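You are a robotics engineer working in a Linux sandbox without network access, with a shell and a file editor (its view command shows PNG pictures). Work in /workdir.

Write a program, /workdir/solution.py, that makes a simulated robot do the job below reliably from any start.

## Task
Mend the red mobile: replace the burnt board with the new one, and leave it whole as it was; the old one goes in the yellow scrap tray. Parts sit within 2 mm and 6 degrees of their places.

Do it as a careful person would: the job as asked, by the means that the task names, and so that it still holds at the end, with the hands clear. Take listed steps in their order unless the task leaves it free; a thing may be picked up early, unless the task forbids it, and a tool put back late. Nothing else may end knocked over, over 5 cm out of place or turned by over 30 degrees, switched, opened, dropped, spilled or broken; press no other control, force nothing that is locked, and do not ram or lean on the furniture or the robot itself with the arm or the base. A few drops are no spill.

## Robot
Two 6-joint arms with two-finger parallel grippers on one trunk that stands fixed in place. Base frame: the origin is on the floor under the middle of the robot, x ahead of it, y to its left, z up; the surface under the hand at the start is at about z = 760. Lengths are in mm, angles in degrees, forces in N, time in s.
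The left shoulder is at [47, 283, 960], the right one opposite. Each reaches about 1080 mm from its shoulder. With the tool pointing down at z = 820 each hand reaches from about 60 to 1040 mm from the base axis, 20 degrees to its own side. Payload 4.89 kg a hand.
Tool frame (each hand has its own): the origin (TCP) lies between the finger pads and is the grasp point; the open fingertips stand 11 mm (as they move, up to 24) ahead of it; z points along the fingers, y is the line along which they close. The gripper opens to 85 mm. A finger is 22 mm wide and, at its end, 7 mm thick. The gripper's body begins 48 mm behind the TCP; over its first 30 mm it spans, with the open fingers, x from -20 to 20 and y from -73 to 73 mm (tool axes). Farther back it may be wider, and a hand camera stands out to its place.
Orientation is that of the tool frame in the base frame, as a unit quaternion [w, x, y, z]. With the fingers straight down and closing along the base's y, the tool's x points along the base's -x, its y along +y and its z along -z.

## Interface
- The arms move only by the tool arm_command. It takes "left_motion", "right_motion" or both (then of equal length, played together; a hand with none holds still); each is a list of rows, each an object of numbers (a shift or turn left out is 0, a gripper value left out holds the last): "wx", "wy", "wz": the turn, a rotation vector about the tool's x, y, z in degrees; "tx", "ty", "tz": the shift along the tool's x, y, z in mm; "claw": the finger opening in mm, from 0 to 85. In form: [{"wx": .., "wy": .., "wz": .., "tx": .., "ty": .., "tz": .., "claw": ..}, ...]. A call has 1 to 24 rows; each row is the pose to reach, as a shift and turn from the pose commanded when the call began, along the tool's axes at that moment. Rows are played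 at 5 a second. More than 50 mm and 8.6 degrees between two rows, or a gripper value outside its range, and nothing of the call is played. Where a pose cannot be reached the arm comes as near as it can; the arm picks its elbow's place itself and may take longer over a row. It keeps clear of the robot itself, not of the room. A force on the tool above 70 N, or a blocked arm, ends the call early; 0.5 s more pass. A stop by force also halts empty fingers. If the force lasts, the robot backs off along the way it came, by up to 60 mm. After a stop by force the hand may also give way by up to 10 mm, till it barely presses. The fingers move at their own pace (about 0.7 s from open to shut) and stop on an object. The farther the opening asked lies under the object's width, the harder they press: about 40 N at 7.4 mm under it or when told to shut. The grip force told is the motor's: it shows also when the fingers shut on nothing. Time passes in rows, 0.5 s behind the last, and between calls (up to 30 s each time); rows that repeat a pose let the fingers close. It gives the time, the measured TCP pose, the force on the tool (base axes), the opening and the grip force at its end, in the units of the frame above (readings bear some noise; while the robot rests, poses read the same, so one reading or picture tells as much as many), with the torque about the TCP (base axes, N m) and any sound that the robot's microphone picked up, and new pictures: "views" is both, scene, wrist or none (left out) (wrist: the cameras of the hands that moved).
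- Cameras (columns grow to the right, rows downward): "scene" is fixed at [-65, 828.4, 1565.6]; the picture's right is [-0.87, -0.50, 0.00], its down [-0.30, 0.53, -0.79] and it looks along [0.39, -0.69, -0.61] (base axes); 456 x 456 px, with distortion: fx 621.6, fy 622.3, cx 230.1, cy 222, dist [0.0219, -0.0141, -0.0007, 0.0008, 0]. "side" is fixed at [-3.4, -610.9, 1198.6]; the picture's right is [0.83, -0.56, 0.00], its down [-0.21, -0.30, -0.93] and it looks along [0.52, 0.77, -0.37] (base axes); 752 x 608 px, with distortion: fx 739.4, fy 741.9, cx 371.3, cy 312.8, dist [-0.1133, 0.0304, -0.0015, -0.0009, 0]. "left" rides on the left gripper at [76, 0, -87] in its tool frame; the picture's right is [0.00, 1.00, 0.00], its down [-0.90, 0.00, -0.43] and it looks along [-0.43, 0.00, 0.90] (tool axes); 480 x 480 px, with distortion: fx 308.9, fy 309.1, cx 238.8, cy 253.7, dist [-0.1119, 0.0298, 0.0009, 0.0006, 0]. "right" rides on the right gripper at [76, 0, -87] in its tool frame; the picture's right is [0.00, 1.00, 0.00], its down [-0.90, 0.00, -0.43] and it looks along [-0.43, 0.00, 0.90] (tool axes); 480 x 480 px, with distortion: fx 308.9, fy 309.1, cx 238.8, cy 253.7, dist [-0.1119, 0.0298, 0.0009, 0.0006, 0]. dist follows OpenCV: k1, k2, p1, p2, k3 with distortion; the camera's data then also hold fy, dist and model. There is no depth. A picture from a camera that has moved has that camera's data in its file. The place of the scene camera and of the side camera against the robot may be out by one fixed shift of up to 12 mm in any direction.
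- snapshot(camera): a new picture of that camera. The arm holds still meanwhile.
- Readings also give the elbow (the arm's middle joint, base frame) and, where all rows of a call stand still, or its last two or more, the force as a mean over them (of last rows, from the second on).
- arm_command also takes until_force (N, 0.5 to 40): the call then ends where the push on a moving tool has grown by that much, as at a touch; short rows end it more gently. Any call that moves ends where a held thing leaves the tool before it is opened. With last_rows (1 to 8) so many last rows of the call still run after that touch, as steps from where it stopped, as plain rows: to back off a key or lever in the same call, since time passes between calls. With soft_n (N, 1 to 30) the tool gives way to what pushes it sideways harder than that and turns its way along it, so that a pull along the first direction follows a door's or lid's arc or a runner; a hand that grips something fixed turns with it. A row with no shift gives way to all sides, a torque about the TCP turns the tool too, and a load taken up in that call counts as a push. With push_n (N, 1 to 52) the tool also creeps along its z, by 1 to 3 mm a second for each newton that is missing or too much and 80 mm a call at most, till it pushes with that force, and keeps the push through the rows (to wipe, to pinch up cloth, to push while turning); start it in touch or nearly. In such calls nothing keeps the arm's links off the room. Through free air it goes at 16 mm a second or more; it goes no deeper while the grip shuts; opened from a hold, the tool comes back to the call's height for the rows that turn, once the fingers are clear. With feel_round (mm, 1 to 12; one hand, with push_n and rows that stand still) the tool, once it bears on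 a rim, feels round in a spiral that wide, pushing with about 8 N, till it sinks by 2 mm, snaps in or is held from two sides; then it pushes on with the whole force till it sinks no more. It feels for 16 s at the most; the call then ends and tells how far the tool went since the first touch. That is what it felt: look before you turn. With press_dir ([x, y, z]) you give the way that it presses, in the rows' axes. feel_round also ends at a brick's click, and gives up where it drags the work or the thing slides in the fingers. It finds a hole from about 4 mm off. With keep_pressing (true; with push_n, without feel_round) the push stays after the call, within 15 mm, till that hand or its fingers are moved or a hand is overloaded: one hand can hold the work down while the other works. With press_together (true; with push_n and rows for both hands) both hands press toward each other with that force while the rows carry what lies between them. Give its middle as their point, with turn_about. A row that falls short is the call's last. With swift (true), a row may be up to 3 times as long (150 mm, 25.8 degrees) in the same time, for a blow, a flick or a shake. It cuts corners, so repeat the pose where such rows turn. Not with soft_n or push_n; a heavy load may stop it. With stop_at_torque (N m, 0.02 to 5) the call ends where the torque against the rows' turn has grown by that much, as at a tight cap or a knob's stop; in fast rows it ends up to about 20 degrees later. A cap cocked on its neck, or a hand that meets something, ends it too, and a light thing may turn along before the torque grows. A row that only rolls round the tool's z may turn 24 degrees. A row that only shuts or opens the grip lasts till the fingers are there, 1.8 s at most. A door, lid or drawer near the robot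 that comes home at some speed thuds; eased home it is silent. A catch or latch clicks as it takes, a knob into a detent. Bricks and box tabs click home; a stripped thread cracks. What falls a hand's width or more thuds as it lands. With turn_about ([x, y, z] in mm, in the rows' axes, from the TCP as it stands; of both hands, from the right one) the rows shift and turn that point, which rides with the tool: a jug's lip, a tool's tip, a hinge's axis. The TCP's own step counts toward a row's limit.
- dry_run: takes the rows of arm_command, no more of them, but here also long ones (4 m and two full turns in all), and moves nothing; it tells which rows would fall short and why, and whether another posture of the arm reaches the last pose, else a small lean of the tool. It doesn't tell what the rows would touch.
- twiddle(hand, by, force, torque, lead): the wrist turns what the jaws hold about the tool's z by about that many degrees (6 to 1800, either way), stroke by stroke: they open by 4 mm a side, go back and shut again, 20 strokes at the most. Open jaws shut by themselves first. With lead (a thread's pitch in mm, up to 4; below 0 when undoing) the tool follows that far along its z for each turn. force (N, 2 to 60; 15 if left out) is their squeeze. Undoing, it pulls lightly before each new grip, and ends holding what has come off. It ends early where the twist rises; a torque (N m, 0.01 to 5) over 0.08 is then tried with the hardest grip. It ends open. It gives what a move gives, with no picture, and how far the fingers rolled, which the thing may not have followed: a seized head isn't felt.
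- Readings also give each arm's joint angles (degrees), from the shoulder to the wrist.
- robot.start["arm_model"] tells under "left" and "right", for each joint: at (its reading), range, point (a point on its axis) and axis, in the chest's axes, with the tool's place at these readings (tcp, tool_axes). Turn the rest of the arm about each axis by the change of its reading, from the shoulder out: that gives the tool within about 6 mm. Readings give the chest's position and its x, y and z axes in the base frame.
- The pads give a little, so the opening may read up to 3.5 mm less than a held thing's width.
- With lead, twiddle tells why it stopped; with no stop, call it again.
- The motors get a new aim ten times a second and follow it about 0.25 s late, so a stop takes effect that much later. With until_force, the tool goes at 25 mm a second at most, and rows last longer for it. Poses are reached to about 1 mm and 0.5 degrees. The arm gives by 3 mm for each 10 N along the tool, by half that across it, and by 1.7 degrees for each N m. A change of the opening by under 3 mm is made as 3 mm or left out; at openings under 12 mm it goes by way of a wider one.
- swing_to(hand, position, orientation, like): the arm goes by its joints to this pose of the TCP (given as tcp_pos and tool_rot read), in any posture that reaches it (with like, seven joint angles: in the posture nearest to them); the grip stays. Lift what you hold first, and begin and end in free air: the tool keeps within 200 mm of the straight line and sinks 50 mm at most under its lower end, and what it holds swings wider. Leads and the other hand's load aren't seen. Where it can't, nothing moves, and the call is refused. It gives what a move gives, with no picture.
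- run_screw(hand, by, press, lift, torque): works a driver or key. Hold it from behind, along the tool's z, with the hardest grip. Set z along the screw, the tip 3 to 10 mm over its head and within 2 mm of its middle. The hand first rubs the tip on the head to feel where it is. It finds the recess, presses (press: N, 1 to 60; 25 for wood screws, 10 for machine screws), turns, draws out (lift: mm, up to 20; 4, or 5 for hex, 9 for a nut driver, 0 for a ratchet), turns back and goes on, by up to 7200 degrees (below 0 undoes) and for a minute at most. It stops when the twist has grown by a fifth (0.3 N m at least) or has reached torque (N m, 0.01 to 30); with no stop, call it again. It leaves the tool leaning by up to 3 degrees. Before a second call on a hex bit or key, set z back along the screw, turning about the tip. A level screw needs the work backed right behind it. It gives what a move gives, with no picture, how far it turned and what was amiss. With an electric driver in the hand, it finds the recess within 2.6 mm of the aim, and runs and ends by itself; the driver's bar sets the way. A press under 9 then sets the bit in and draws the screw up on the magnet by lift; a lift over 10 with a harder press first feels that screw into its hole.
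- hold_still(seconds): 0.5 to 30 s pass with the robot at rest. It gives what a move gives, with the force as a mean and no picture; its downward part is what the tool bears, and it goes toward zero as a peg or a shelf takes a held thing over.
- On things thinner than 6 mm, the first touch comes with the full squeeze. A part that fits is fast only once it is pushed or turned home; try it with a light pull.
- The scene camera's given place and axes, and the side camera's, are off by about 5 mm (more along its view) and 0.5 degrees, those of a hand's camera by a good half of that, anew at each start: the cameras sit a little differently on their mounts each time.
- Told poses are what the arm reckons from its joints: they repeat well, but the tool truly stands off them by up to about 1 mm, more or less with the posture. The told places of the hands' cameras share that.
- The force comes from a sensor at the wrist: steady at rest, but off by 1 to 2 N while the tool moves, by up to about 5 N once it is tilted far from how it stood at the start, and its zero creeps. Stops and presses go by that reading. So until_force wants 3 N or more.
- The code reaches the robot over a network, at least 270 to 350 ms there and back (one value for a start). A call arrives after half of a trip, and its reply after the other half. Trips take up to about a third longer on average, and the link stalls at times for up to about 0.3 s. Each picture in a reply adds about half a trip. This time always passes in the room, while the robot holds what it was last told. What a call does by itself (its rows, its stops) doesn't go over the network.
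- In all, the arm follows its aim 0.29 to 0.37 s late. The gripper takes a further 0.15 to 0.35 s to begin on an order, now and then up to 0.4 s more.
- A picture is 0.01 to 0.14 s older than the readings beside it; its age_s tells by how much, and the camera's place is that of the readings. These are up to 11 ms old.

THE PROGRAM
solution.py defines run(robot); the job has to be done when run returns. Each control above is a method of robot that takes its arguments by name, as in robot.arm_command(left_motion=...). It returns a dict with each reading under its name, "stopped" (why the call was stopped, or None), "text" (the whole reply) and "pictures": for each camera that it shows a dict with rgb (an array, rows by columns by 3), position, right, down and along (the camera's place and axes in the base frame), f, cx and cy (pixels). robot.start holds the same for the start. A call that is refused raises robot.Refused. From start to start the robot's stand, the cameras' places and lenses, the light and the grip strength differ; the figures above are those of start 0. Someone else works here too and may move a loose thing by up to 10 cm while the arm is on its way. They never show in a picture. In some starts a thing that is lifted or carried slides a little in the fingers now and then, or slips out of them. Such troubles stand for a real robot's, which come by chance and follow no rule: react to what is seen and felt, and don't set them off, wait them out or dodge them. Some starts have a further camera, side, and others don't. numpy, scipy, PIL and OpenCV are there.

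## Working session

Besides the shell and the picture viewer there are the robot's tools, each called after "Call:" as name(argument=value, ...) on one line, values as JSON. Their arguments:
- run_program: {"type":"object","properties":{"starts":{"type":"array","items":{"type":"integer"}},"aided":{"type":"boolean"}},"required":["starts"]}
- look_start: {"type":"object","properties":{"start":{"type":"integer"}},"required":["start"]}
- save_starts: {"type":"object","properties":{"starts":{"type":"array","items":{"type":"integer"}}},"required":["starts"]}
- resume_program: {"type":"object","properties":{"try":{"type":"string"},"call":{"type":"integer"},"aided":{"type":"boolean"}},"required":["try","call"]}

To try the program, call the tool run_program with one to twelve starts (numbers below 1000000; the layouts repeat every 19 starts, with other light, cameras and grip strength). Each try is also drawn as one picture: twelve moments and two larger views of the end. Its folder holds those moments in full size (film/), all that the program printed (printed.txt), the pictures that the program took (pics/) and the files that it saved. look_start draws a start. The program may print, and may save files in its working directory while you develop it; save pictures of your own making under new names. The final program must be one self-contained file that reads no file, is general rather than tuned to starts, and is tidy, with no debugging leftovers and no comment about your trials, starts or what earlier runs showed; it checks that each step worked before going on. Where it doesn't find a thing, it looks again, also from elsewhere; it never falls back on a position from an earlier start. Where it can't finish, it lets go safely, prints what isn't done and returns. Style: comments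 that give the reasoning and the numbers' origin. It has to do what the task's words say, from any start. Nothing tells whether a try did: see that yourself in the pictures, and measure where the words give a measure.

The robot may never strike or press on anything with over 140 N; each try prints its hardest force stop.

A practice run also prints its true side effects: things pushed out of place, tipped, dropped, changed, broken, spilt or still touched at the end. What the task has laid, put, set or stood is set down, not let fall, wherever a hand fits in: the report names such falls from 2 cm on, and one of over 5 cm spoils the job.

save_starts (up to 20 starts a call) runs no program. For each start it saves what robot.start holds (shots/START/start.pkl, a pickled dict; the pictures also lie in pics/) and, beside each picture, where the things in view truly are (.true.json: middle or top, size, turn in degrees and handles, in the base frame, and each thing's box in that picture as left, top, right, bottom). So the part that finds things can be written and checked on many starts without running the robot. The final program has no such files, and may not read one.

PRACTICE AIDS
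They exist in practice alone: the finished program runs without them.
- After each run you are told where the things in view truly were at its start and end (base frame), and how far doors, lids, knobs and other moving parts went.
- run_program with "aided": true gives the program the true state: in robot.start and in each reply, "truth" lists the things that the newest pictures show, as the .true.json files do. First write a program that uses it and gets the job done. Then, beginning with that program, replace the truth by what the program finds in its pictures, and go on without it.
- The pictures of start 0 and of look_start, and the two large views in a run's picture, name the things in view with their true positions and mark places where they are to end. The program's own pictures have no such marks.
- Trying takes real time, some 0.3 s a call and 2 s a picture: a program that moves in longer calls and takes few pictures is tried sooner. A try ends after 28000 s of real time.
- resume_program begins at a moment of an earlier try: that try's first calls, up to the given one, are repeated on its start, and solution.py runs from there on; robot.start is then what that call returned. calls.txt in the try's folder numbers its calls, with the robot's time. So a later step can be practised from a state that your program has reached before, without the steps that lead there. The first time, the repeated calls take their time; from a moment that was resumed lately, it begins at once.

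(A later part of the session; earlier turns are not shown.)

```bash
cd /workdir; python3 -c "
import json,glob,pickle
for i in range(19):
    T={}
    for f in glob.glob(f'shots/{i}/pics/*.true.json'):
        d=json.load(open(f))
        L=d if isinstance(d,list) else d.get('things',d)
        for t in L:
            T[t['name']]=t
    s=pickle.load(open(f'shots/{i}/start.pkl','rb'))
    print(i,s['left_tcp_pos'],s['right_tcp_pos'],list(s['pictures']))
    for n,t in T.items():
        print('    ',n,{k:v for k,v in t.items() if k not in('name','box')})
" | head -150
```

```text
0 [505.8, 242.0, 1066.6] [545.6, -128.5, 1086.0] ['scene', 'right', 'left', 'side']
     new board {'centre': [415.0, 215.0, 777.0], 'size': [78.0, 38.0, 8.0], 'yaw': -90.0, 'tilt': 0, 'foot_top_z': [773.0, 780.0]}
     keypad shell {'centre': [405.0, 40.0, 787.0], 'size': [112.0, 47.0, 9.0], 'yaw': -90.0, 'tilt': 0, 'foot_top_z': [782.0, 791.0]}
     battery cover {'centre': [405.0, 40.0, 792.0], 'size': [112.0, 47.0, 11.0], 'yaw': -90.0, 'tilt': 0, 'foot_top_z': [786.0, 798.0]}
     yellow scrap tray {'top': [395.0, -165.0, 770.0], 'size': [140.0, 110.0], 'yaw': -90.0}
     leaflet {'centre': [595.0, 80.0, 893.0], 'size': [420.0, 193.0, 265.0], 'yaw': -90.0, 'tilt': 0, 'foot_top_z': [760.0, 1025.0]}
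     suction cup {'centre': [600.0, 340.0, 781.0], 'size': [38.0, 38.0, 42.0], 'yaw': 90.0, 'tilt': 0, 'foot_top_z': [760.0, 802.0]}
     scrap tray {'centre': [395.0, -165.0, 775.0], 'size': [150.0, 120.0, 18.0], 'yaw': -90.0, 'tilt': 0, 'foot_top_z': [766.0, 784.0]}
     phone holder {'centre': [405.0, 33.0, 775.0], 'size': [175.0, 80.0, 19.0], 'yaw': -90.0, 'tilt': 0, 'foot_top_z': [766.0, 785.0]}
     precision screwdriver {'centre': [736.0, -177.0, 770.0], 'size': [103.0, 12.0, 12.0], 'yaw': 61.0, 'tilt': 0, 'foot_top_z': [763.0, 777.0]}
     screwdriver swivel cap {'centre': [766.0, -125.0, 770.0], 'moves': 'turns', 'axis': [0.49, 0.87, 0.01], 'pivot': [765.0, -127.0, 770.0], 'now': -0.0, 'shut_open': [0.0, 360.0]}
     cleaning brush {'centre': [762.0, -217.0, 772.0], 'size': [164.0, 22.0, 15.0], 'yaw': 63.0, 'tilt': 0, 'foot_top_z': [764.0, 779.0]}
     job board {'centre': [355.0, 40.0, 766.0], 'size': [660.0, 270.0, 13.0], 'yaw': -90.0, 'tilt': 0, 'foot_top_z': [760.0, 773.0]}
     inner frame {'centre': [785.0, -58.0, 766.0], 'size': [168.0, 78.0, 8.0], 'yaw': -1.0, 'tilt': 1, 'foot_top_z': [761.0, 770.0]}
     back cover {'centre': [789.0, -55.0, 761.0], 'size': [166.0, 77.0, 1.0], 'yaw': 1.0, 'tilt': 0, 'foot_top_z': [760.0, 761.0]}
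     pry tool {'centre': [824.0, -160.0, 763.0], 'size': [120.0, 10.0, 3.0], 'yaw': 54.0, 'tilt': 0, 'foot_top_z': [762.0, 765.0]}
     sim card {'centre': [730.0, -355.0, 762.0], 'size': [12.0, 9.0, 1.0], 'yaw': 92.0, 'tilt': 0, 'foot_top_z': [762.0, 763.0]}
1 [546.2, 127.2, 1006.2] [639.4, -297.7, 1087.2] ['scene', 'right', 'left', 'side']
     new board {'centre': [515.0, 115.0, 777.0], 'size': [78.0, 38.0, 8.0], 'yaw': -90.0, 'tilt': 0, 'foot_top_z': [773.0, 780.0]}
     keypad shell {'centre': [505.0, -60.0, 787.0], 'size': [112.0, 47.0, 9.0], 'yaw': -90.0, 'tilt': 0, 'foot_top_z': [782.0, 791.0]}
     battery cover {'centre': [505.0, -60.0, 792.0], 'size': [112.0, 47.0, 11.0], 'yaw': -90.0, 'tilt': 0, 'foot_top_z': [786.0, 798.0]}
     yellow scrap tray {'top': [495.0, -265.0, 770.0], 'size': [140.0, 110.0], 'yaw': -90.0}
     leaflet {'centre': [695.0, -20.0, 893.0], 'size': [420.0, 193.0, 265.0], 'yaw': -90.0, 'tilt': 0, 'foot_top_z': [760.0, 1025.0]}
     suction cup {'centre': [700.0, 240.0, 781.0], 'size': [38.0, 38.0, 42.0], 'yaw': 90.0, 'tilt': 0, 'foot_top_z': [760.0, 802.0]}
     phone holder {'centre': [505.0, -67.0, 775.0], 'size': [175.0, 80.0, 19.0], 'yaw': -90.0, 'tilt': 0, 'foot_top_z': [766.0, 785.0]}
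     job board {'centre': [455.0, -60.0, 766.0], 'size': [660.0, 270.0, 13.0], 'yaw': -90.0, 'tilt': 0, 'foot_top_z': [760.0, 773.0]}
     scrap tray {'centre': [495.0, -265.0, 775.0], 'size': [150.0, 120.0, 18.0], 'yaw': -90.0, 'tilt': 0, 'foot_top_z': [766.0, 784.0]}
     precision screwdriver {'centre': [836.0, -277.0, 770.0], 'size': [103.0, 12.0, 12.0], 'yaw': 61.0, 'tilt': 0, 'foot_top_z': [763.0, 777.0]}
     cleaning brush {'centre': [862.0, -317.0, 772.0], 'size': [164.0, 22.0, 15.0], 'yaw': 63.0, 'tilt': 0, 'foot_top_z': [764.0, 779.0]}
     screwdriver swivel cap {'centre': [866.0, -225.0, 770.0], 'moves': 'turns', 'axis': [0.49, 0.87, 0.01], 'pivot': [865.0, -226.0, 770.0], 'now': -0.0, 'shut_open': [0.0, 360.0]}
     sim card {'centre': [830.0, -476.0, 762.0], 'size': [12.0, 9.0, 1.0], 'yaw': -177.0, 'tilt': 0, 'foot_top_z': [762.0, 763.0]}
     inner frame {'centre': [885.0, -158.0, 766.0], 'size': [168.0, 78.0, 8.0], 'yaw': -1.0, 'tilt': 1, 'foot_top_z': [761.0, 770.0]}
     sim tray {'centre': [837.0, -498.0, 765.0], 'size': [38.0, 17.0, 2.0], 'yaw': 95.0, 'tilt': 0, 'foot_top_z': [764.0, 767.0]}
2 [686.0, 242.4, 1040.0] [610.3, -379.2, 1088.1] ['scene', 'right', 'left', 'side']
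     new board {'centre': [465.0, 115.0, 777.0], 'size': [78.0, 38.0, 8.0], 'yaw': -90.0, 'tilt': 0, 'foot_top_z': [773.0, 780.0]}
     keypad shell {'centre': [455.0, -60.0, 787.0], 'size': [112.0, 47.0, 9.0], 'yaw': -90.0, 'tilt': 0, 'foot_top_z': [782.0, 791.0]}
     battery cover {'centre': [455.0, -60.0, 792.0], 'size': [112.0, 47.0, 11.0], 'yaw': -90.0, 'tilt': 0, 'foot_top_z': [786.0, 798.0]}
     yellow scrap tray {'top': [445.0, -265.0, 770.0], 'size': [140.0, 110.0], 'yaw': -90.0}
     suction cup {'centre': [650.0, 240.0, 781.0], 'size': [38.0, 38.0, 42.0], 'yaw': 90.0, 'tilt': 0, 'foot_top_z': [760.0, 802.0]}
     warming plate power key {'centre': [755.0, 420.0, 793.0], 'handles': [[757.0, 420.0, 793.0]], 'moves': 'slides', 'axis': [-1.0, 0.0, 0.0], 'now': -0.0, 'shut_open': [0.0, 2.0]}
     leaflet {'centre': [645.0, -20.0, 893.0], 'size': [420.0, 193.0, 265.0], 'yaw': -90.0, 'tilt': 0, 'foot_top_z': [760.0, 1025.0]}
     warming plate {'centre': [685.0, 500.0, 794.0], 'size': [230.0, 136.0, 68.0], 'yaw': 90.0, 'tilt': 0, 'foot_top_z': [760.0, 828.0]}
     magnifying glass {'centre': [845.0, 410.0, 769.0], 'size': [190.0, 83.0, 18.0], 'yaw': 98.0, 'tilt': 0, 'foot_top_z': [760.0, 778.0], 'handles': [[851.0, 363.0, 769.0]]}
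     sim card {'centre': [780.0, -476.0, 762.0], 'size': [12.0, 9.0, 1.0], 'yaw': -177.0, 'tilt': 0, 'foot_top_z': [762.0, 763.0]}
     cleaning brush {'centre': [812.0, -317.0, 772.0], 'size': [164.0, 22.0, 15.0], 'yaw': 63.0, 'tilt': 0, 'foot_top_z': [764.0, 779.0]}
     scrap tray {'centre': [445.0, -265.0, 775.0], 'size': [150.0, 120.0, 18.0], 'yaw': -90.0, 'tilt': 0, 'foot_top_z': [766.0, 784.0]}
     volume key {'centre': [763.0, -507.0, 763.0], 'size': [20.0, 3.0, 2.0], 'yaw': 67.0, 'tilt': 0, 'foot_top_z': [762.0, 763.0]}
     precision screwdriver {'centre': [786.0, -277.0, 770.0], 'size': [103.0, 12.0, 12.0], 'yaw': 61.0, 'tilt': 0, 'foot_top_z': [763.0, 777.0]}
     sim tray {'centre': [787.0, -498.0, 765.0], 'size': [38.0, 17.0, 2.0], 'yaw': 95.0, 'tilt': 0, 'foot_top_z': [764.0, 767.0]}
3 [527.4, 188.8, 1081.0] [628.2, -225.3, 1047.0] ['scene', 'right', 'left', 'side']
     new board {'centre': [415.0, 165.0, 777.0], 'size': [78.0, 38.0, 8.0], 'yaw': -90.0, 'tilt': 0, 'foot_top_z': [773.0, 780.0]}
     keypad shell {'centre': [405.0, -10.0, 787.0], 'size': [112.0, 47.0, 9.0], 'yaw': -90.0, 'tilt': 0, 'foot_top_z': [782.0, 791.0]}
     battery cover {'centre': [405.0, -10.0, 792.0], 'size': [112.0, 47.0, 11.0], 'yaw': -90.0, 'tilt': 0, 'foot_top_z': [786.0, 798.0]}
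     yellow scrap tray {'top': [395.0, -215.0, 770.0], 'size': [140.0, 110.0], 'yaw': -90.0}
     leaflet {'centre': [595.0, 30.0, 893.0], 'size': [420.0, 193.0, 265.0], 'yaw': -90.0, 'tilt': 0, 'foot_top_z': [760.0, 1025.0]}
     precision screwdriver {'centre': [736.0, -228.0, 770.0], 'size': [103.0, 12.0, 12.0], 'yaw': 60.0, 'tilt': 0, 'foot_top_z': [763.0, 777.0]}
     cleaning brush {'centre': [762.0, -267.0, 772.0], 'size': [164.0, 22.0, 15.0], 'yaw': 63.0, 'tilt': 0, 'foot_top_z': [764.0, 779.0]}
     screwdriver swivel cap {'centre': [766.0, -175.0, 770.0], 'moves': 'turns', 'axis': [0.49, 0.87, 0.01], 'pivot': [765.0, -177.0, 770.0], 'now': -0.0, 'shut_open': [0.0, 360.0]}
     suction cup {'centre': [600.0, 290.0, 781.0], 'size': [38.0, 38.0, 42.0], 'yaw': 90.0, 'tilt': 0, 'foot_top_z': [760.0, 802.0]}
     inner frame {'centre': [784.0, -108.0, 766.0], 'size': [168.0, 78.0, 8.0], 'yaw': -1.0, 'tilt': 1, 'foot_top_z': [761.0, 770.0]}
     pry tool {'centre': [824.0, -210.0, 763.0], 'size': [120.0, 10.0, 3.0], 'yaw': 54.0, 'tilt': 0, 'foot_top_z': [762.0, 765.0]}
     back cover {'centre': [789.0, -105.0, 761.0], 'size': [166.0, 77.0, 1.0], 'yaw': 0.0, 'tilt': 0, 'foot_top_z': [760.0, 761.0]}
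     sim card {'centre': [730.0, -426.0, 762.0], 'size': [12.0, 9.0, 1.0], 'yaw': -177.0, 'tilt': 0, 'foot_top_z': [762.0, 763.0]}
     repair mat {'centre': [825.0, -325.0, 762.0], 'size': [355.0, 248.0, 4.0], 'yaw': 90.0, 'tilt': 0, 'foot_top_z': [760.0, 764.0]}
     scrap tray {'centre': [395.0, -215.0, 775.0], 'size': [150.0, 120.0, 18.0], 'yaw': -90.0, 'tilt': 0, 'foot_top_z': [766.0, 784.0]}
4 [611.2, 230.1, 1074.3] [520.8, -206.6, 1059.5] ['scene', 'right', 'left', 'side']
     new board {'centre': [465.0, 165.0, 777.0], 'size': [78.0, 38.0, 8.0], 'yaw': -90.0, 'tilt': 0, 'foot_top_z': [773.0, 780.0]}
     keypad shell {'centre': [455.0, -10.0, 787.0], 'size': [112.0, 47.0, 9.0], 'yaw': -90.0, 'tilt': 0, 'foot_top_z': [782.0, 791.0]}
     battery cover {'centre': [455.0, -10.0, 792.0], 'size': [112.0, 47.0, 11.0], 'yaw': -90.0, 'tilt': 0, 'foot_top_z': [786.0, 798.0]}
     yellow scrap tray {'top': [445.0, -215.0, 770.0], 'size': [140.0, 110.0], 'yaw': -90.0}
     scrap tray {'centre': [445.0, -215.0, 775.0], 'size': [150.0, 120.0, 18.0], 'yaw': -90.0, 'tilt': 0, 'foot_top_z': [766.0, 784.0]}
     suction cup {'centre': [650.0, 290.0, 781.0], 'size': [38.0, 38.0, 42.0], 'yaw': 90.0, 'tilt': 0, 'foot_top_z': [760.0, 802.0]}
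     leaflet {'centre': [645.0, 30.0, 893.0], 'size': [420.0, 193.0, 265.0], 'yaw': -90.0, 'tilt': 0, 'foot_top_z': [760.0, 1025.0]}
     phone holder {'centre': [455.0, -17.0, 775.0], 'size': [175.0, 80.0, 19.0], 'yaw': -90.0, 'tilt': 0, 'foot_top_z': [766.0, 785.0]}
     job board {'centre': [405.0, -10.0, 766.0], 'size': [660.0, 270.0, 13.0], 'yaw': -90.0, 'tilt': 0, 'foot_top_z': [760.0, 773.0]}
     precision screwdriver {'centre': [786.0, -228.0, 770.0], 'size': [103.0, 12.0, 12.0], 'yaw': 60.0, 'tilt': 0, 'foot_top_z': [763.0, 777.0]}
     cleaning brush {'centre': [812.0, -267.0, 772.0], 'size': [164.0, 22.0, 15.0], 'yaw': 63.0, 'tilt': 0, 'foot_top_z': [764.0, 779.0]}
     screwdriver swivel cap {'centre': [816.0, -175.0, 770.0], 'moves': 'turns', 'axis': [0.49, 0.87, 0.01], 'pivot': [815.0, -177.0, 770.0], 'now': -0.0, 'shut_open': [0.0, 360.0]}
     warming plate {'centre': [685.0, 550.0, 794.0], 'size': [230.0, 136.0, 68.0], 'yaw': 90.0, 'tilt': 0, 'foot_top_z': [760.0, 828.0]}
5 [652.3, 373.4, 1006.8] [635.4, -197.5, 1097.2] ['scene', 'right', 'left', 'side']
     new board {'centre': [415.0, 215.0, 777.0], 'size': [78.0, 38.0, 8.0], 'yaw': -90.0, 'tilt': 0, 'foot_top_z': [773.0, 780.0]}
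     keypad shell {'centre': [405.0, 40.0, 787.0], 'size': [112.0, 47.0, 9.0], 'yaw': -90.0, 'tilt': 0, 'foot_top_z': [782.0, 791.0]}
     battery cover {'centre': [405.0, 40.0, 792.0], 'size': [112.0, 47.0, 11.0], 'yaw': -90.0, 'tilt': 0, 'foot_top_z': [786.0, 798.0]}
     yellow scrap tray {'top': [395.0, -165.0, 770.0], 'size': [140.0, 110.0], 'yaw': -90.0}
     suction cup {'centre': [600.0, 340.0, 781.0], 'size': [38.0, 38.0, 42.0], 'yaw': 90.0, 'tilt': 0, 'foot_top_z': [760.0, 802.0]}
     warming plate {'centre': [635.0, 600.0, 794.0], 'size': [230.0, 136.0, 68.0], 'yaw': 90.0, 'tilt': 0, 'foot_top_z': [760.0, 828.0]}
     magnifying glass {'centre': [795.0, 510.0, 769.0], 'size': [190.0, 83.0, 18.0], 'yaw': 98.0, 'tilt': 0, 'foot_top_z': [760.0, 778.0], 'handles': [[802.0, 463.0, 769.0]]}
     leaflet {'centre': [595.0, 80.0, 893.0], 'size': [420.0, 193.0, 265.0], 'yaw': -90.0, 'tilt': 0, 'foot_top_z': [760.0, 1025.0]}
     precision screwdriver {'centre': [736.0, -178.0, 770.0], 'size': [103.0, 12.0, 12.0], 'yaw': 60.0, 'tilt': 0, 'foot_top_z': [763.0, 777.0]}
     cleaning brush {'centre': [762.0, -217.0, 772.0], 'size': [164.0, 22.0, 15.0], 'yaw': 63.0, 'tilt': 0, 'foot_top_z': [764.0, 779.0]}
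     screwdriver swivel cap {'centre': [766.0, -125.0, 770.0], 'moves': 'turns', 'axis': [0.49, 0.87, 0.01], 'pivot': [765.0, -127.0, 770.0], 'now': -0.0, 'shut_open': [0.0, 360.0]}
     swollen battery {'centre': [925.0, 349.0, 764.0], 'size': [89.0, 63.0, 8.0], 'yaw': 98.0, 'tilt': 0, 'foot_top_z': [760.0, 768.0]}
     warming plate heat dial {'centre': [714.0, 677.0, 788.0], 'handles': [[716.0, 677.0, 788.0]], 'moves': 'turns', 'axis': [-1.0, 0.0, 0.0], 'pivot': [704.0, 677.0, 788.0], 'now': 0.0, 'shut_open': [0.0, 240.0]}
     sim card {'centre': [730.0, -355.0, 762.0], 'size': [12.0, 9.0, 1.0], 'yaw': 92.0, 'tilt': 0, 'foot_top_z': [762.0, 763.0]}
     glued back cover {'centre': [925.0, 500.0, 768.0], 'size': [163.0, 74.0, 2.0], 'yaw': 94.0, 'tilt': 0, 'foot_top_z': [767.0, 769.0]}
     inner frame {'centre': [784.0, -58.0, 766.0], 'size': [168.0, 78.0, 8.0], 'yaw': -1.0, 'tilt': 1, 'foot_top_z': [761.0, 770.0]}
6 [545.4, 129.6, 1074.4] [663.0, -441.6, 1062.2] ['scene', 'right', 'left', 'side']
     new board {'centre': [515.0, 115.0, 777.0], 'size': [78.0, 38.0, 8.0], 'yaw': -90.0, 'tilt': 0, 'foot_top_z': [773.0, 780.0]}
     keypad shell {'centre': [505.0, -60.0, 787.0], 'size': [112.0, 47.0, 9.0], 'yaw': -90.0, 'tilt': 0, 'foot_top_z': [782.0, 791.0]}
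     battery cover {'centre': [505.0, -60.0, 792.0], 'size': [112.0, 47.0, 11.0], 'yaw': -90.0, 'tilt': 0, 'foot_top_z': [786.0, 798.0]}
     yellow scrap tray {'top': [495.0, -265.0, 770.0], 'size': [140.0, 110.0], 'yaw': -90.0}
     leaflet {'centre': [695.0, -20.0, 893.0], 'size': [420.0, 193.0, 265.0], 'yaw': -90.0, 'tilt': 0, 'foot_top_z': [760.0, 1025.0]}
     volume key {'centre': [813.0, -507.0, 763.0], 'size': [20.0, 3.0, 2.0], 'yaw': 67.0, 'tilt': 0, 'foot_top_z': [762.0, 763.0]}
     sim card {'centre': [830.0, -476.0, 762.0], 'size': [12.0, 9.0, 1.0], 'yaw': -177.0, 'tilt': 0, 'foot_top_z': [762.0, 763.0]}
     sim tray {'centre': [837.0, -498.0, 765.0], 'size': [38.0, 17.0, 2.0], 'yaw': 95.0, 'tilt': 0, 'foot_top_z': [764.0, 767.0]}
     suction cup {'centre': [700.0, 240.0, 781.0], 'size': [38.0, 38.0, 42.0], 'yaw': 90.0, 'tilt': 0, 'foot_top_z': [760.0, 802.0]}
     phone holder {'centre': [505.0, -67.0, 775.0], 'size': [175.0, 80.0, 19.0], 'yaw': -90.0, 'tilt': 0, 'foot_top_z': [766.0, 785.0]}
     fingerprint sensor {'centre': [861.0, -469.0, 763.0], 'size': [16.0, 6.0, 2.0], 'yaw': 86.0, 'tilt': 0, 'foot_top_z': [762.0, 764.0]}
     cleaning brush {'centre': [862.0, -317.0, 772.0], 'size': [164.0, 22.0, 15.0], 'yaw': 63.0, 'tilt': 0, 'foot_top_z': [764.0, 779.0]}
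     job board {'centre': [455.0, -60.0, 766.0], 'size': [660.0, 270.0, 13.0], 'yaw': -90.0, 'tilt': 0, 'foot_top_z': [760.0, 773.0]}
     picture frame {'centre': [603.0, -726.0, 818.0], 'size': [343.0, 255.0, 14.0], 'yaw': 90.0, 'tilt': 24, 'foot_top_z': [760.0, 876.0]}
     scrap tray {'centre': [495.0, -265.0, 775.0], 'size': [150.0, 120.0, 18.0], 'yaw': -90.0, 'tilt': 0, 'foot_top_z': [766.0, 784.0]}
7 [526.2, 192.8, 1099.1] [533.9, -295.2, 1015.3] ['scene', 'right', 'left', 'side']
     new board {'centre': [465.0, 115.0, 777.0], 'size': [78.0, 38.0, 8.0], 'yaw': -90.0, 'tilt': 0, 'foot_top_z': [773.0, 780.0]}
     keypad shell {'centre': [455.0, -60.0, 787.0], 'size': [112.0, 47.0, 9.0], 'yaw': -90.0, 'tilt': 0, 'foot_top_z': [782.0, 791.0]}
     battery cover {'centre': [455.0, -60.0, 792.0], 'size': [112.0, 47.0, 11.0], 'yaw': -90.0, 'tilt': 0, 'foot_top_z': [786.0, 798.0]}
     yellow scrap tray {'top': [445.0, -265.0, 770.0], 'size': [140.0, 110.0], 'yaw': -90.0}
     scrap tray {'centre': [445.0, -265.0, 775.0], 'size': [150.0, 120.0, 18.0], 'yaw': -90.0, 'tilt': 0, 'foot_top_z': [766.0, 784.0]}
     leaflet {'centre': [645.0, -20.0, 893.0], 'size': [420.0, 193.0, 265.0], 'yaw': -90.0, 'tilt': 0, 'foot_top_z': [760.0, 1025.0]}
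     phone holder {'centre': [455.0, -67.0, 775.0], 'size': [175.0, 80.0, 19.0], 'yaw': -90.0, 'tilt': 0, 'foot_top_z': [766.0, 785.0]}
     suction cup {'centre': [650.0, 240.0, 781.0], 'size': [38.0, 38.0, 42.0], 'yaw': 90.0, 'tilt': 0, 'foot_top_z': [760.0, 802.0]}
     precision screwdriver {'centre': [786.0, -278.0, 770.0], 'size': [103.0, 12.0, 12.0], 'yaw': 60.0, 'tilt': 0, 'foot_top_z': [763.0, 777.0]}
     cleaning brush {'centre': [812.0, -317.0, 772.0], 'size': [164.0, 22.0, 15.0], 'yaw': 63.0, 'tilt': 0, 'foot_top_z': [764.0, 779.0]}
     job board {'centre': [405.0, -60.0, 766.0], 'size': [660.0, 270.0, 13.0], 'yaw': -90.0, 'tilt': 0, 'foot_top_z': [760.0, 773.0]}
     screwdriver swivel cap {'centre': [816.0, -225.0, 770.0], 'moves': 'turns', 'axis': [0.49, 0.87, 0.01], 'pivot': [815.0, -227.0, 770.0], 'now': -0.0, 'shut_open': [0.0, 360.0]}
     inner frame {'centre': [834.0, -158.0, 766.0], 'size': [168.0, 78.0, 8.0], 'yaw': -1.0, 'tilt': 1, 'foot_top_z': [761.0, 770.0]}
     sim tray {'centre': [787.0, -499.0, 765.0], 'size': [38.0, 17.0, 2.0], 'yaw': 95.0, 'tilt': 0, 'foot_top_z': [764.0, 767.0]}
     back cover {'centre': [839.0, -155.0, 761.0], 'size': [166.0, 77.0, 1.0], 'yaw': 0.0, 'tilt': 0, 'foot_top_z': [760.0, 761.0]}
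     pry tool {'centre': [874.0, -260.0, 763.0], 'size': [120.0, 10.0, 3.0], 'yaw': 54.0, 'tilt': 0, 'foot_top_z': [762.0, 765.0]}
8 [584.0, 276.3, 1032.4] [662.4, -350.4, 1037.8] ['scene', 'right', 'left', 'side']
     new board {'centre': [415.0, 165.0, 777.0], 'size': [78.0, 38.0, 8.0], 'yaw': -90.0, 'tilt': 0, 'foot_top_z': [773.0, 780.0]}
     keypad shell {'centre': [405.0, -10.0, 787.0], 'size': [112.0, 47.0, 9.0], 'yaw': -90.0, 'tilt': 0, 'foot_top_z': [782.0, 791.0]}
     battery cover {'centre': [405.0, -10.0, 792.0], 'size': [112.0, 47.0, 11.0], 'yaw': -90.0, 'tilt': 0, 'foot_top_z': [786.0, 798.0]}
     yellow scrap tray {'top': [395.0, -215.0, 770.0], 'size': [140.0, 110.0], 'yaw': -90.0}
     suction cup {'centre': [600.0, 290.0, 781.0], 'size': [38.0, 38.0, 42.0], 'yaw': 90.0, 'tilt': 0, 'foot_top_z': [760.0, 802.0]}
     sim card {'centre': [730.0, -426.0, 762.0], 'size': [12.0, 9.0, 1.0], 'yaw': -177.0, 'tilt': 0, 'foot_top_z': [762.0, 763.0]}
     cleaning brush {'centre': [762.0, -267.0, 772.0], 'size': [164.0, 22.0, 15.0], 'yaw': 63.0, 'tilt': 0, 'foot_top_z': [764.0, 779.0]}
     volume key {'centre': [712.0, -458.0, 763.0], 'size': [20.0, 3.0, 2.0], 'yaw': 67.0, 'tilt': 0, 'foot_top_z': [762.0, 763.0]}
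     sim tray {'centre': [737.0, -449.0, 765.0], 'size': [38.0, 17.0, 2.0], 'yaw': 95.0, 'tilt': 0, 'foot_top_z': [764.0, 767.0]}
     fingerprint sensor {'centre': [761.0, -420.0, 763.0], 'size': [16.0, 6.0, 2.0], 'yaw': 86.0, 'tilt': 0, 'foot_top_z': [762.0, 764.0]}
     leaflet {'centre': [595.0, 30.0, 893.0], 'size': [420.0, 193.0, 265.0], 'yaw': -90.0, 'tilt': 0, 'foot_top_z': [760.0, 1025.0]}
     precision screwdriver {'centre': [736.0, -228.0, 770.0], 'size': [103.0, 12.0, 12.0], 'yaw': 60.0, 'tilt': 0, 'foot_top_z': [763.0, 777.0]}
     repair mat {'centre': [825.0, -325.0, 762.0], 'size': [355.0, 248.0, 4.0], 'yaw': 90.0, 'tilt': 0, 'foot_top_z': [760.0, 764.0]}
     speaker cover {'centre': [797.0, -450.0, 763.0], 'size': [38.0, 15.0, 2.0], 'yaw': 76.0, 'tilt': 0, 'foot_top_z': [762.0, 764.0]}
     screwdriver swivel cap {'centre': [766.0, -175.0, 770.0], 'moves': 'turns', 'axis': [0.49, 0.87, 0.01], 'pivot': [765.0, -177.0, 770.0], 'now': -0.0, 'shut_open': [0.0, 360.0]}
9 [674.0, 318.1, 1026.5] [624.8, -264.3, 1074.3] ['scene', 'right', 'left', 'side']
     new board {'centre': [465.0, 165.0, 777.0], 'size': [78.0, 38.0, 8.0], 'yaw': -90.0, 'tilt': 0, 'foot_top_z': [773.0, 780.0]}
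     keypad shell {'centre': [455.0, -10.0, 787.0], 'size': [112.0, 47.0, 9.0], 'yaw': -90.0, 'tilt': 0, 'foot_top_z': [782.0, 791.0]}
     battery cover {'centre': [455.0, -10.0, 792.0], 'size': [112.0, 47.0, 11.0], 'yaw': -90.0, 'tilt': 0, 'foot_top_z': [786.0, 798.0]}
     yellow scrap tray {'top': [445.0, -215.0, 770.0], 'size': [140.0, 110.0], 'yaw': -90.0}Traceback (most recent call last):
  File "<string>", line 13, in <module>
    print('    ',n,{k:v for k,v in t.items() if k not in('name','box')})
    ~~~~~^^^^^^^^^^^^^^^^^^^^^^^^^^^^^^^^^^^^^^^^^^^^^^^^^^^^^^^^^^^^^^^
BrokenPipeError: [Errno 32] Broken pipe
```

```bash
cd /workdir; python3 -c "
import json,glob,pickle
for i in range(19):
    T={}
    for f in glob.glob(f'shots/{i}/pics/*.true.json'):
        d=json.load(open(f))
        for t in d['things']:
            T[t['name']]=t
    s=pickle.load(open(f'shots/{i}/start.pkl','rb'))
    print(i,s['left_tcp_pos'],s['right_tcp_pos'],list(s['pictures']), s['chest position'])
    print('    ',[(n,T[n].get('centre'),T[n].get('yaw')) for n in ['new board','battery cover','scrap tray','leaflet'] if n in T])
"; python3 -c "
import cv2,numpy as np
ims=[cv2.resize(cv2.imread(f'/workdir/shots/{i}/pics/000_scene.png'),(380,380)) for i in range(19)]
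ims.append(ims[0]*0)
cv2.imwrite('/workdir/m_scene.png',np.vstack([np.hstack(ims[r*5:r*5+5]) for r in range(4)]))
im=cv2.imread('/workdir/shots/0/pics/000_side.png')
cv2.imwrite('/workdir/z.png',cv2.resize(im[130:470,250:650],None,fx=4,fy=4,interpolation=cv2.INTER_CUBIC))
"
```

```text
0 [505.8, 242.0, 1066.6] [545.6, -128.5, 1086.0] ['scene', 'right', 'left', 'side'] [-0.0, -0.1, 960.1]
     [('new board', [415.0, 215.0, 777.0], -90.0), ('battery cover', [405.0, 40.0, 792.0], -90.0), ('scrap tray', [395.0, -165.0, 775.0], -90.0), ('leaflet', [595.0, 80.0, 893.0], -90.0)]
1 [546.2, 127.2, 1006.2] [639.4, -297.7, 1087.2] ['scene', 'right', 'left', 'side'] [0.1, 0.1, 960.0]
     [('new board', [515.0, 115.0, 777.0], -90.0), ('battery cover', [505.0, -60.0, 792.0], -90.0), ('scrap tray', [495.0, -265.0, 775.0], -90.0), ('leaflet', [695.0, -20.0, 893.0], -90.0)]
2 [686.0, 242.4, 1040.0] [610.3, -379.2, 1088.1] ['scene', 'right', 'left', 'side'] [-0.1, -0.1, 960.1]
     [('new board', [465.0, 115.0, 777.0], -90.0), ('battery cover', [455.0, -60.0, 792.0], -90.0), ('scrap tray', [445.0, -265.0, 775.0], -90.0), ('leaflet', [645.0, -20.0, 893.0], -90.0)]
3 [527.4, 188.8, 1081.0] [628.2, -225.3, 1047.0] ['scene', 'right', 'left', 'side'] [-0.1, 0.1, 959.8]
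     [('new board', [415.0, 165.0, 777.0], -90.0), ('battery cover', [405.0, -10.0, 792.0], -90.0), ('scrap tray', [395.0, -215.0, 775.0], -90.0), ('leaflet', [595.0, 30.0, 893.0], -90.0)]
4 [611.2, 230.1, 1074.3] [520.8, -206.6, 1059.5] ['scene', 'right', 'left', 'side'] [0.1, -0.1, 960.2]
     [('new board', [465.0, 165.0, 777.0], -90.0), ('battery cover', [455.0, -10.0, 792.0], -90.0), ('scrap tray', [445.0, -215.0, 775.0], -90.0), ('leaflet', [645.0, 30.0, 893.0], -90.0)]
5 [652.3, 373.4, 1006.8] [635.4, -197.5, 1097.2] ['scene', 'right', 'left', 'side'] [-0.0, -0.0, 959.9]
     [('new board', [415.0, 215.0, 777.0], -90.0), ('battery cover', [405.0, 40.0, 792.0], -90.0), ('leaflet', [595.0, 80.0, 893.0], -90.0)]
6 [545.4, 129.6, 1074.4] [663.0, -441.6, 1062.2] ['scene', 'right', 'left', 'side'] [-0.1, 0.0, 960.1]
     [('new board', [515.0, 115.0, 777.0], -90.0), ('battery cover', [505.0, -60.0, 792.0], -90.0), ('scrap tray', [495.0, -265.0, 775.0], -90.0), ('leaflet', [695.0, -20.0, 893.0], -90.0)]
7 [526.2, 192.8, 1099.1] [533.9, -295.2, 1015.3] ['scene', 'right', 'left', 'side'] [0.1, -0.1, 960.0]
     [('new board', [465.0, 115.0, 777.0], -90.0), ('battery cover', [455.0, -60.0, 792.0], -90.0), ('scrap tray', [445.0, -265.0, 775.0], -90.0), ('leaflet', [645.0, -20.0, 893.0], -90.0)]
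8 [584.0, 276.3, 1032.4] [662.4, -350.4, 1037.8] ['scene', 'right', 'left', 'side'] [0.0, 0.1, 960.0]
     [('new board', [415.0, 165.0, 777.0], -90.0), ('battery cover', [405.0, -10.0, 792.0], -90.0), ('leaflet', [595.0, 30.0, 893.0], -90.0)]
9 [674.0, 318.1, 1026.5] [624.8, -264.3, 1074.3] ['scene', 'right', 'left', 'side'] [0.1, -0.2, 960.0]
     [('new board', [465.0, 165.0, 777.0], -90.0), ('battery cover', [455.0, -10.0, 792.0], -90.0), ('scrap tray', [445.0, -215.0, 775.0], -90.0), ('leaflet', [645.0, 30.0, 893.0], -90.0)]
10 [618.7, 138.4, 1068.5] [593.6, -285.5, 1072.0] ['scene', 'right', 'left', 'side'] [-0.0, -0.0, 959.8]
     [('new board', [515.0, 115.0, 777.0], -90.0), ('battery cover', [505.0, -60.0, 792.0], -90.0), ('scrap tray', [495.0, -265.0, 775.0], -90.0), ('leaflet', [695.0, -20.0, 893.0], -90.0)]
11 [547.5, 117.7, 1054.5] [579.6, -374.8, 1026.4] ['scene', 'right', 'left', 'side'] [-0.2, -0.2, 959.9]
     [('new board', [465.0, 115.0, 777.0], -90.0), ('battery cover', [455.0, -60.0, 792.0], -90.0), ('scrap tray', [445.0, -265.0, 775.0], -90.0), ('leaflet', [645.0, -20.0, 893.0], -90.0)]
12 [586.3, 211.6, 1063.4] [559.8, -317.9, 1104.3] ['scene', 'right', 'left', 'side'] [-0.1, -0.0, 960.0]
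     [('new board', [415.0, 165.0, 777.0], -90.0), ('battery cover', [405.0, -10.0, 792.0], -90.0), ('scrap tray', [395.0, -215.0, 775.0], -90.0), ('leaflet', [595.0, 30.0, 893.0], -90.0)]
13 [582.1, 162.6, 1093.9] [599.7, -275.1, 1059.9] ['scene', 'right', 'left', 'side'] [-0.2, 0.0, 959.9]
     [('new board', [465.0, 165.0, 777.0], -90.0), ('battery cover', [455.0, -10.0, 792.0], -90.0), ('scrap tray', [445.0, -215.0, 775.0], -90.0), ('leaflet', [645.0, 30.0, 893.0], -90.0)]
14 [531.8, 177.6, 1115.6] [580.9, -337.8, 1043.7] ['scene', 'right', 'left', 'side'] [-0.1, 0.2, 959.9]
     [('new board', [465.0, 165.0, 777.0], -90.0), ('battery cover', [455.0, -10.0, 792.0], -90.0), ('scrap tray', [445.0, -215.0, 775.0], -90.0), ('leaflet', [645.0, 30.0, 893.0], -90.0)]
15 [539.8, 150.9, 1083.5] [523.5, -199.6, 1099.5] ['scene', 'right', 'left', 'side'] [-0.1, 0.1, 960.1]
     [('new board', [465.0, 165.0, 777.0], -90.0), ('battery cover', [455.0, -10.0, 792.0], -90.0), ('scrap tray', [445.0, -215.0, 775.0], -90.0), ('leaflet', [645.0, 30.0, 893.0], -90.0)]
16 [537.7, 157.2, 1115.3] [584.7, -250.2, 1047.9] ['scene', 'right', 'left', 'side'] [0.1, -0.1, 960.1]
     [('new board', [465.0, 165.0, 777.0], -90.0), ('battery cover', [455.0, -10.0, 792.0], -90.0), ('scrap tray', [445.0, -215.0, 775.0], -90.0), ('leaflet', [645.0, 30.0, 893.0], -90.0)]
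17 [503.1, 246.8, 1095.8] [679.4, -390.0, 1059.2] ['scene', 'right', 'left', 'side'] [-0.0, -0.1, 959.9]
     [('new board', [465.0, 165.0, 777.0], -90.0), ('battery cover', [455.0, -10.0, 792.0], -90.0), ('leaflet', [645.0, 30.0, 893.0], -90.0)]
18 [682.2, 317.2, 1049.3] [661.5, -281.3, 1031.3] ['scene', 'right', 'left', 'side'] [0.0, -0.1, 959.9]
     [('new board', [465.0, 165.0, 777.0], -90.0), ('battery cover', [455.0, -10.0, 792.0], -90.0), ('scrap tray', [445.0, -215.0, 775.0], -90.0)]
```

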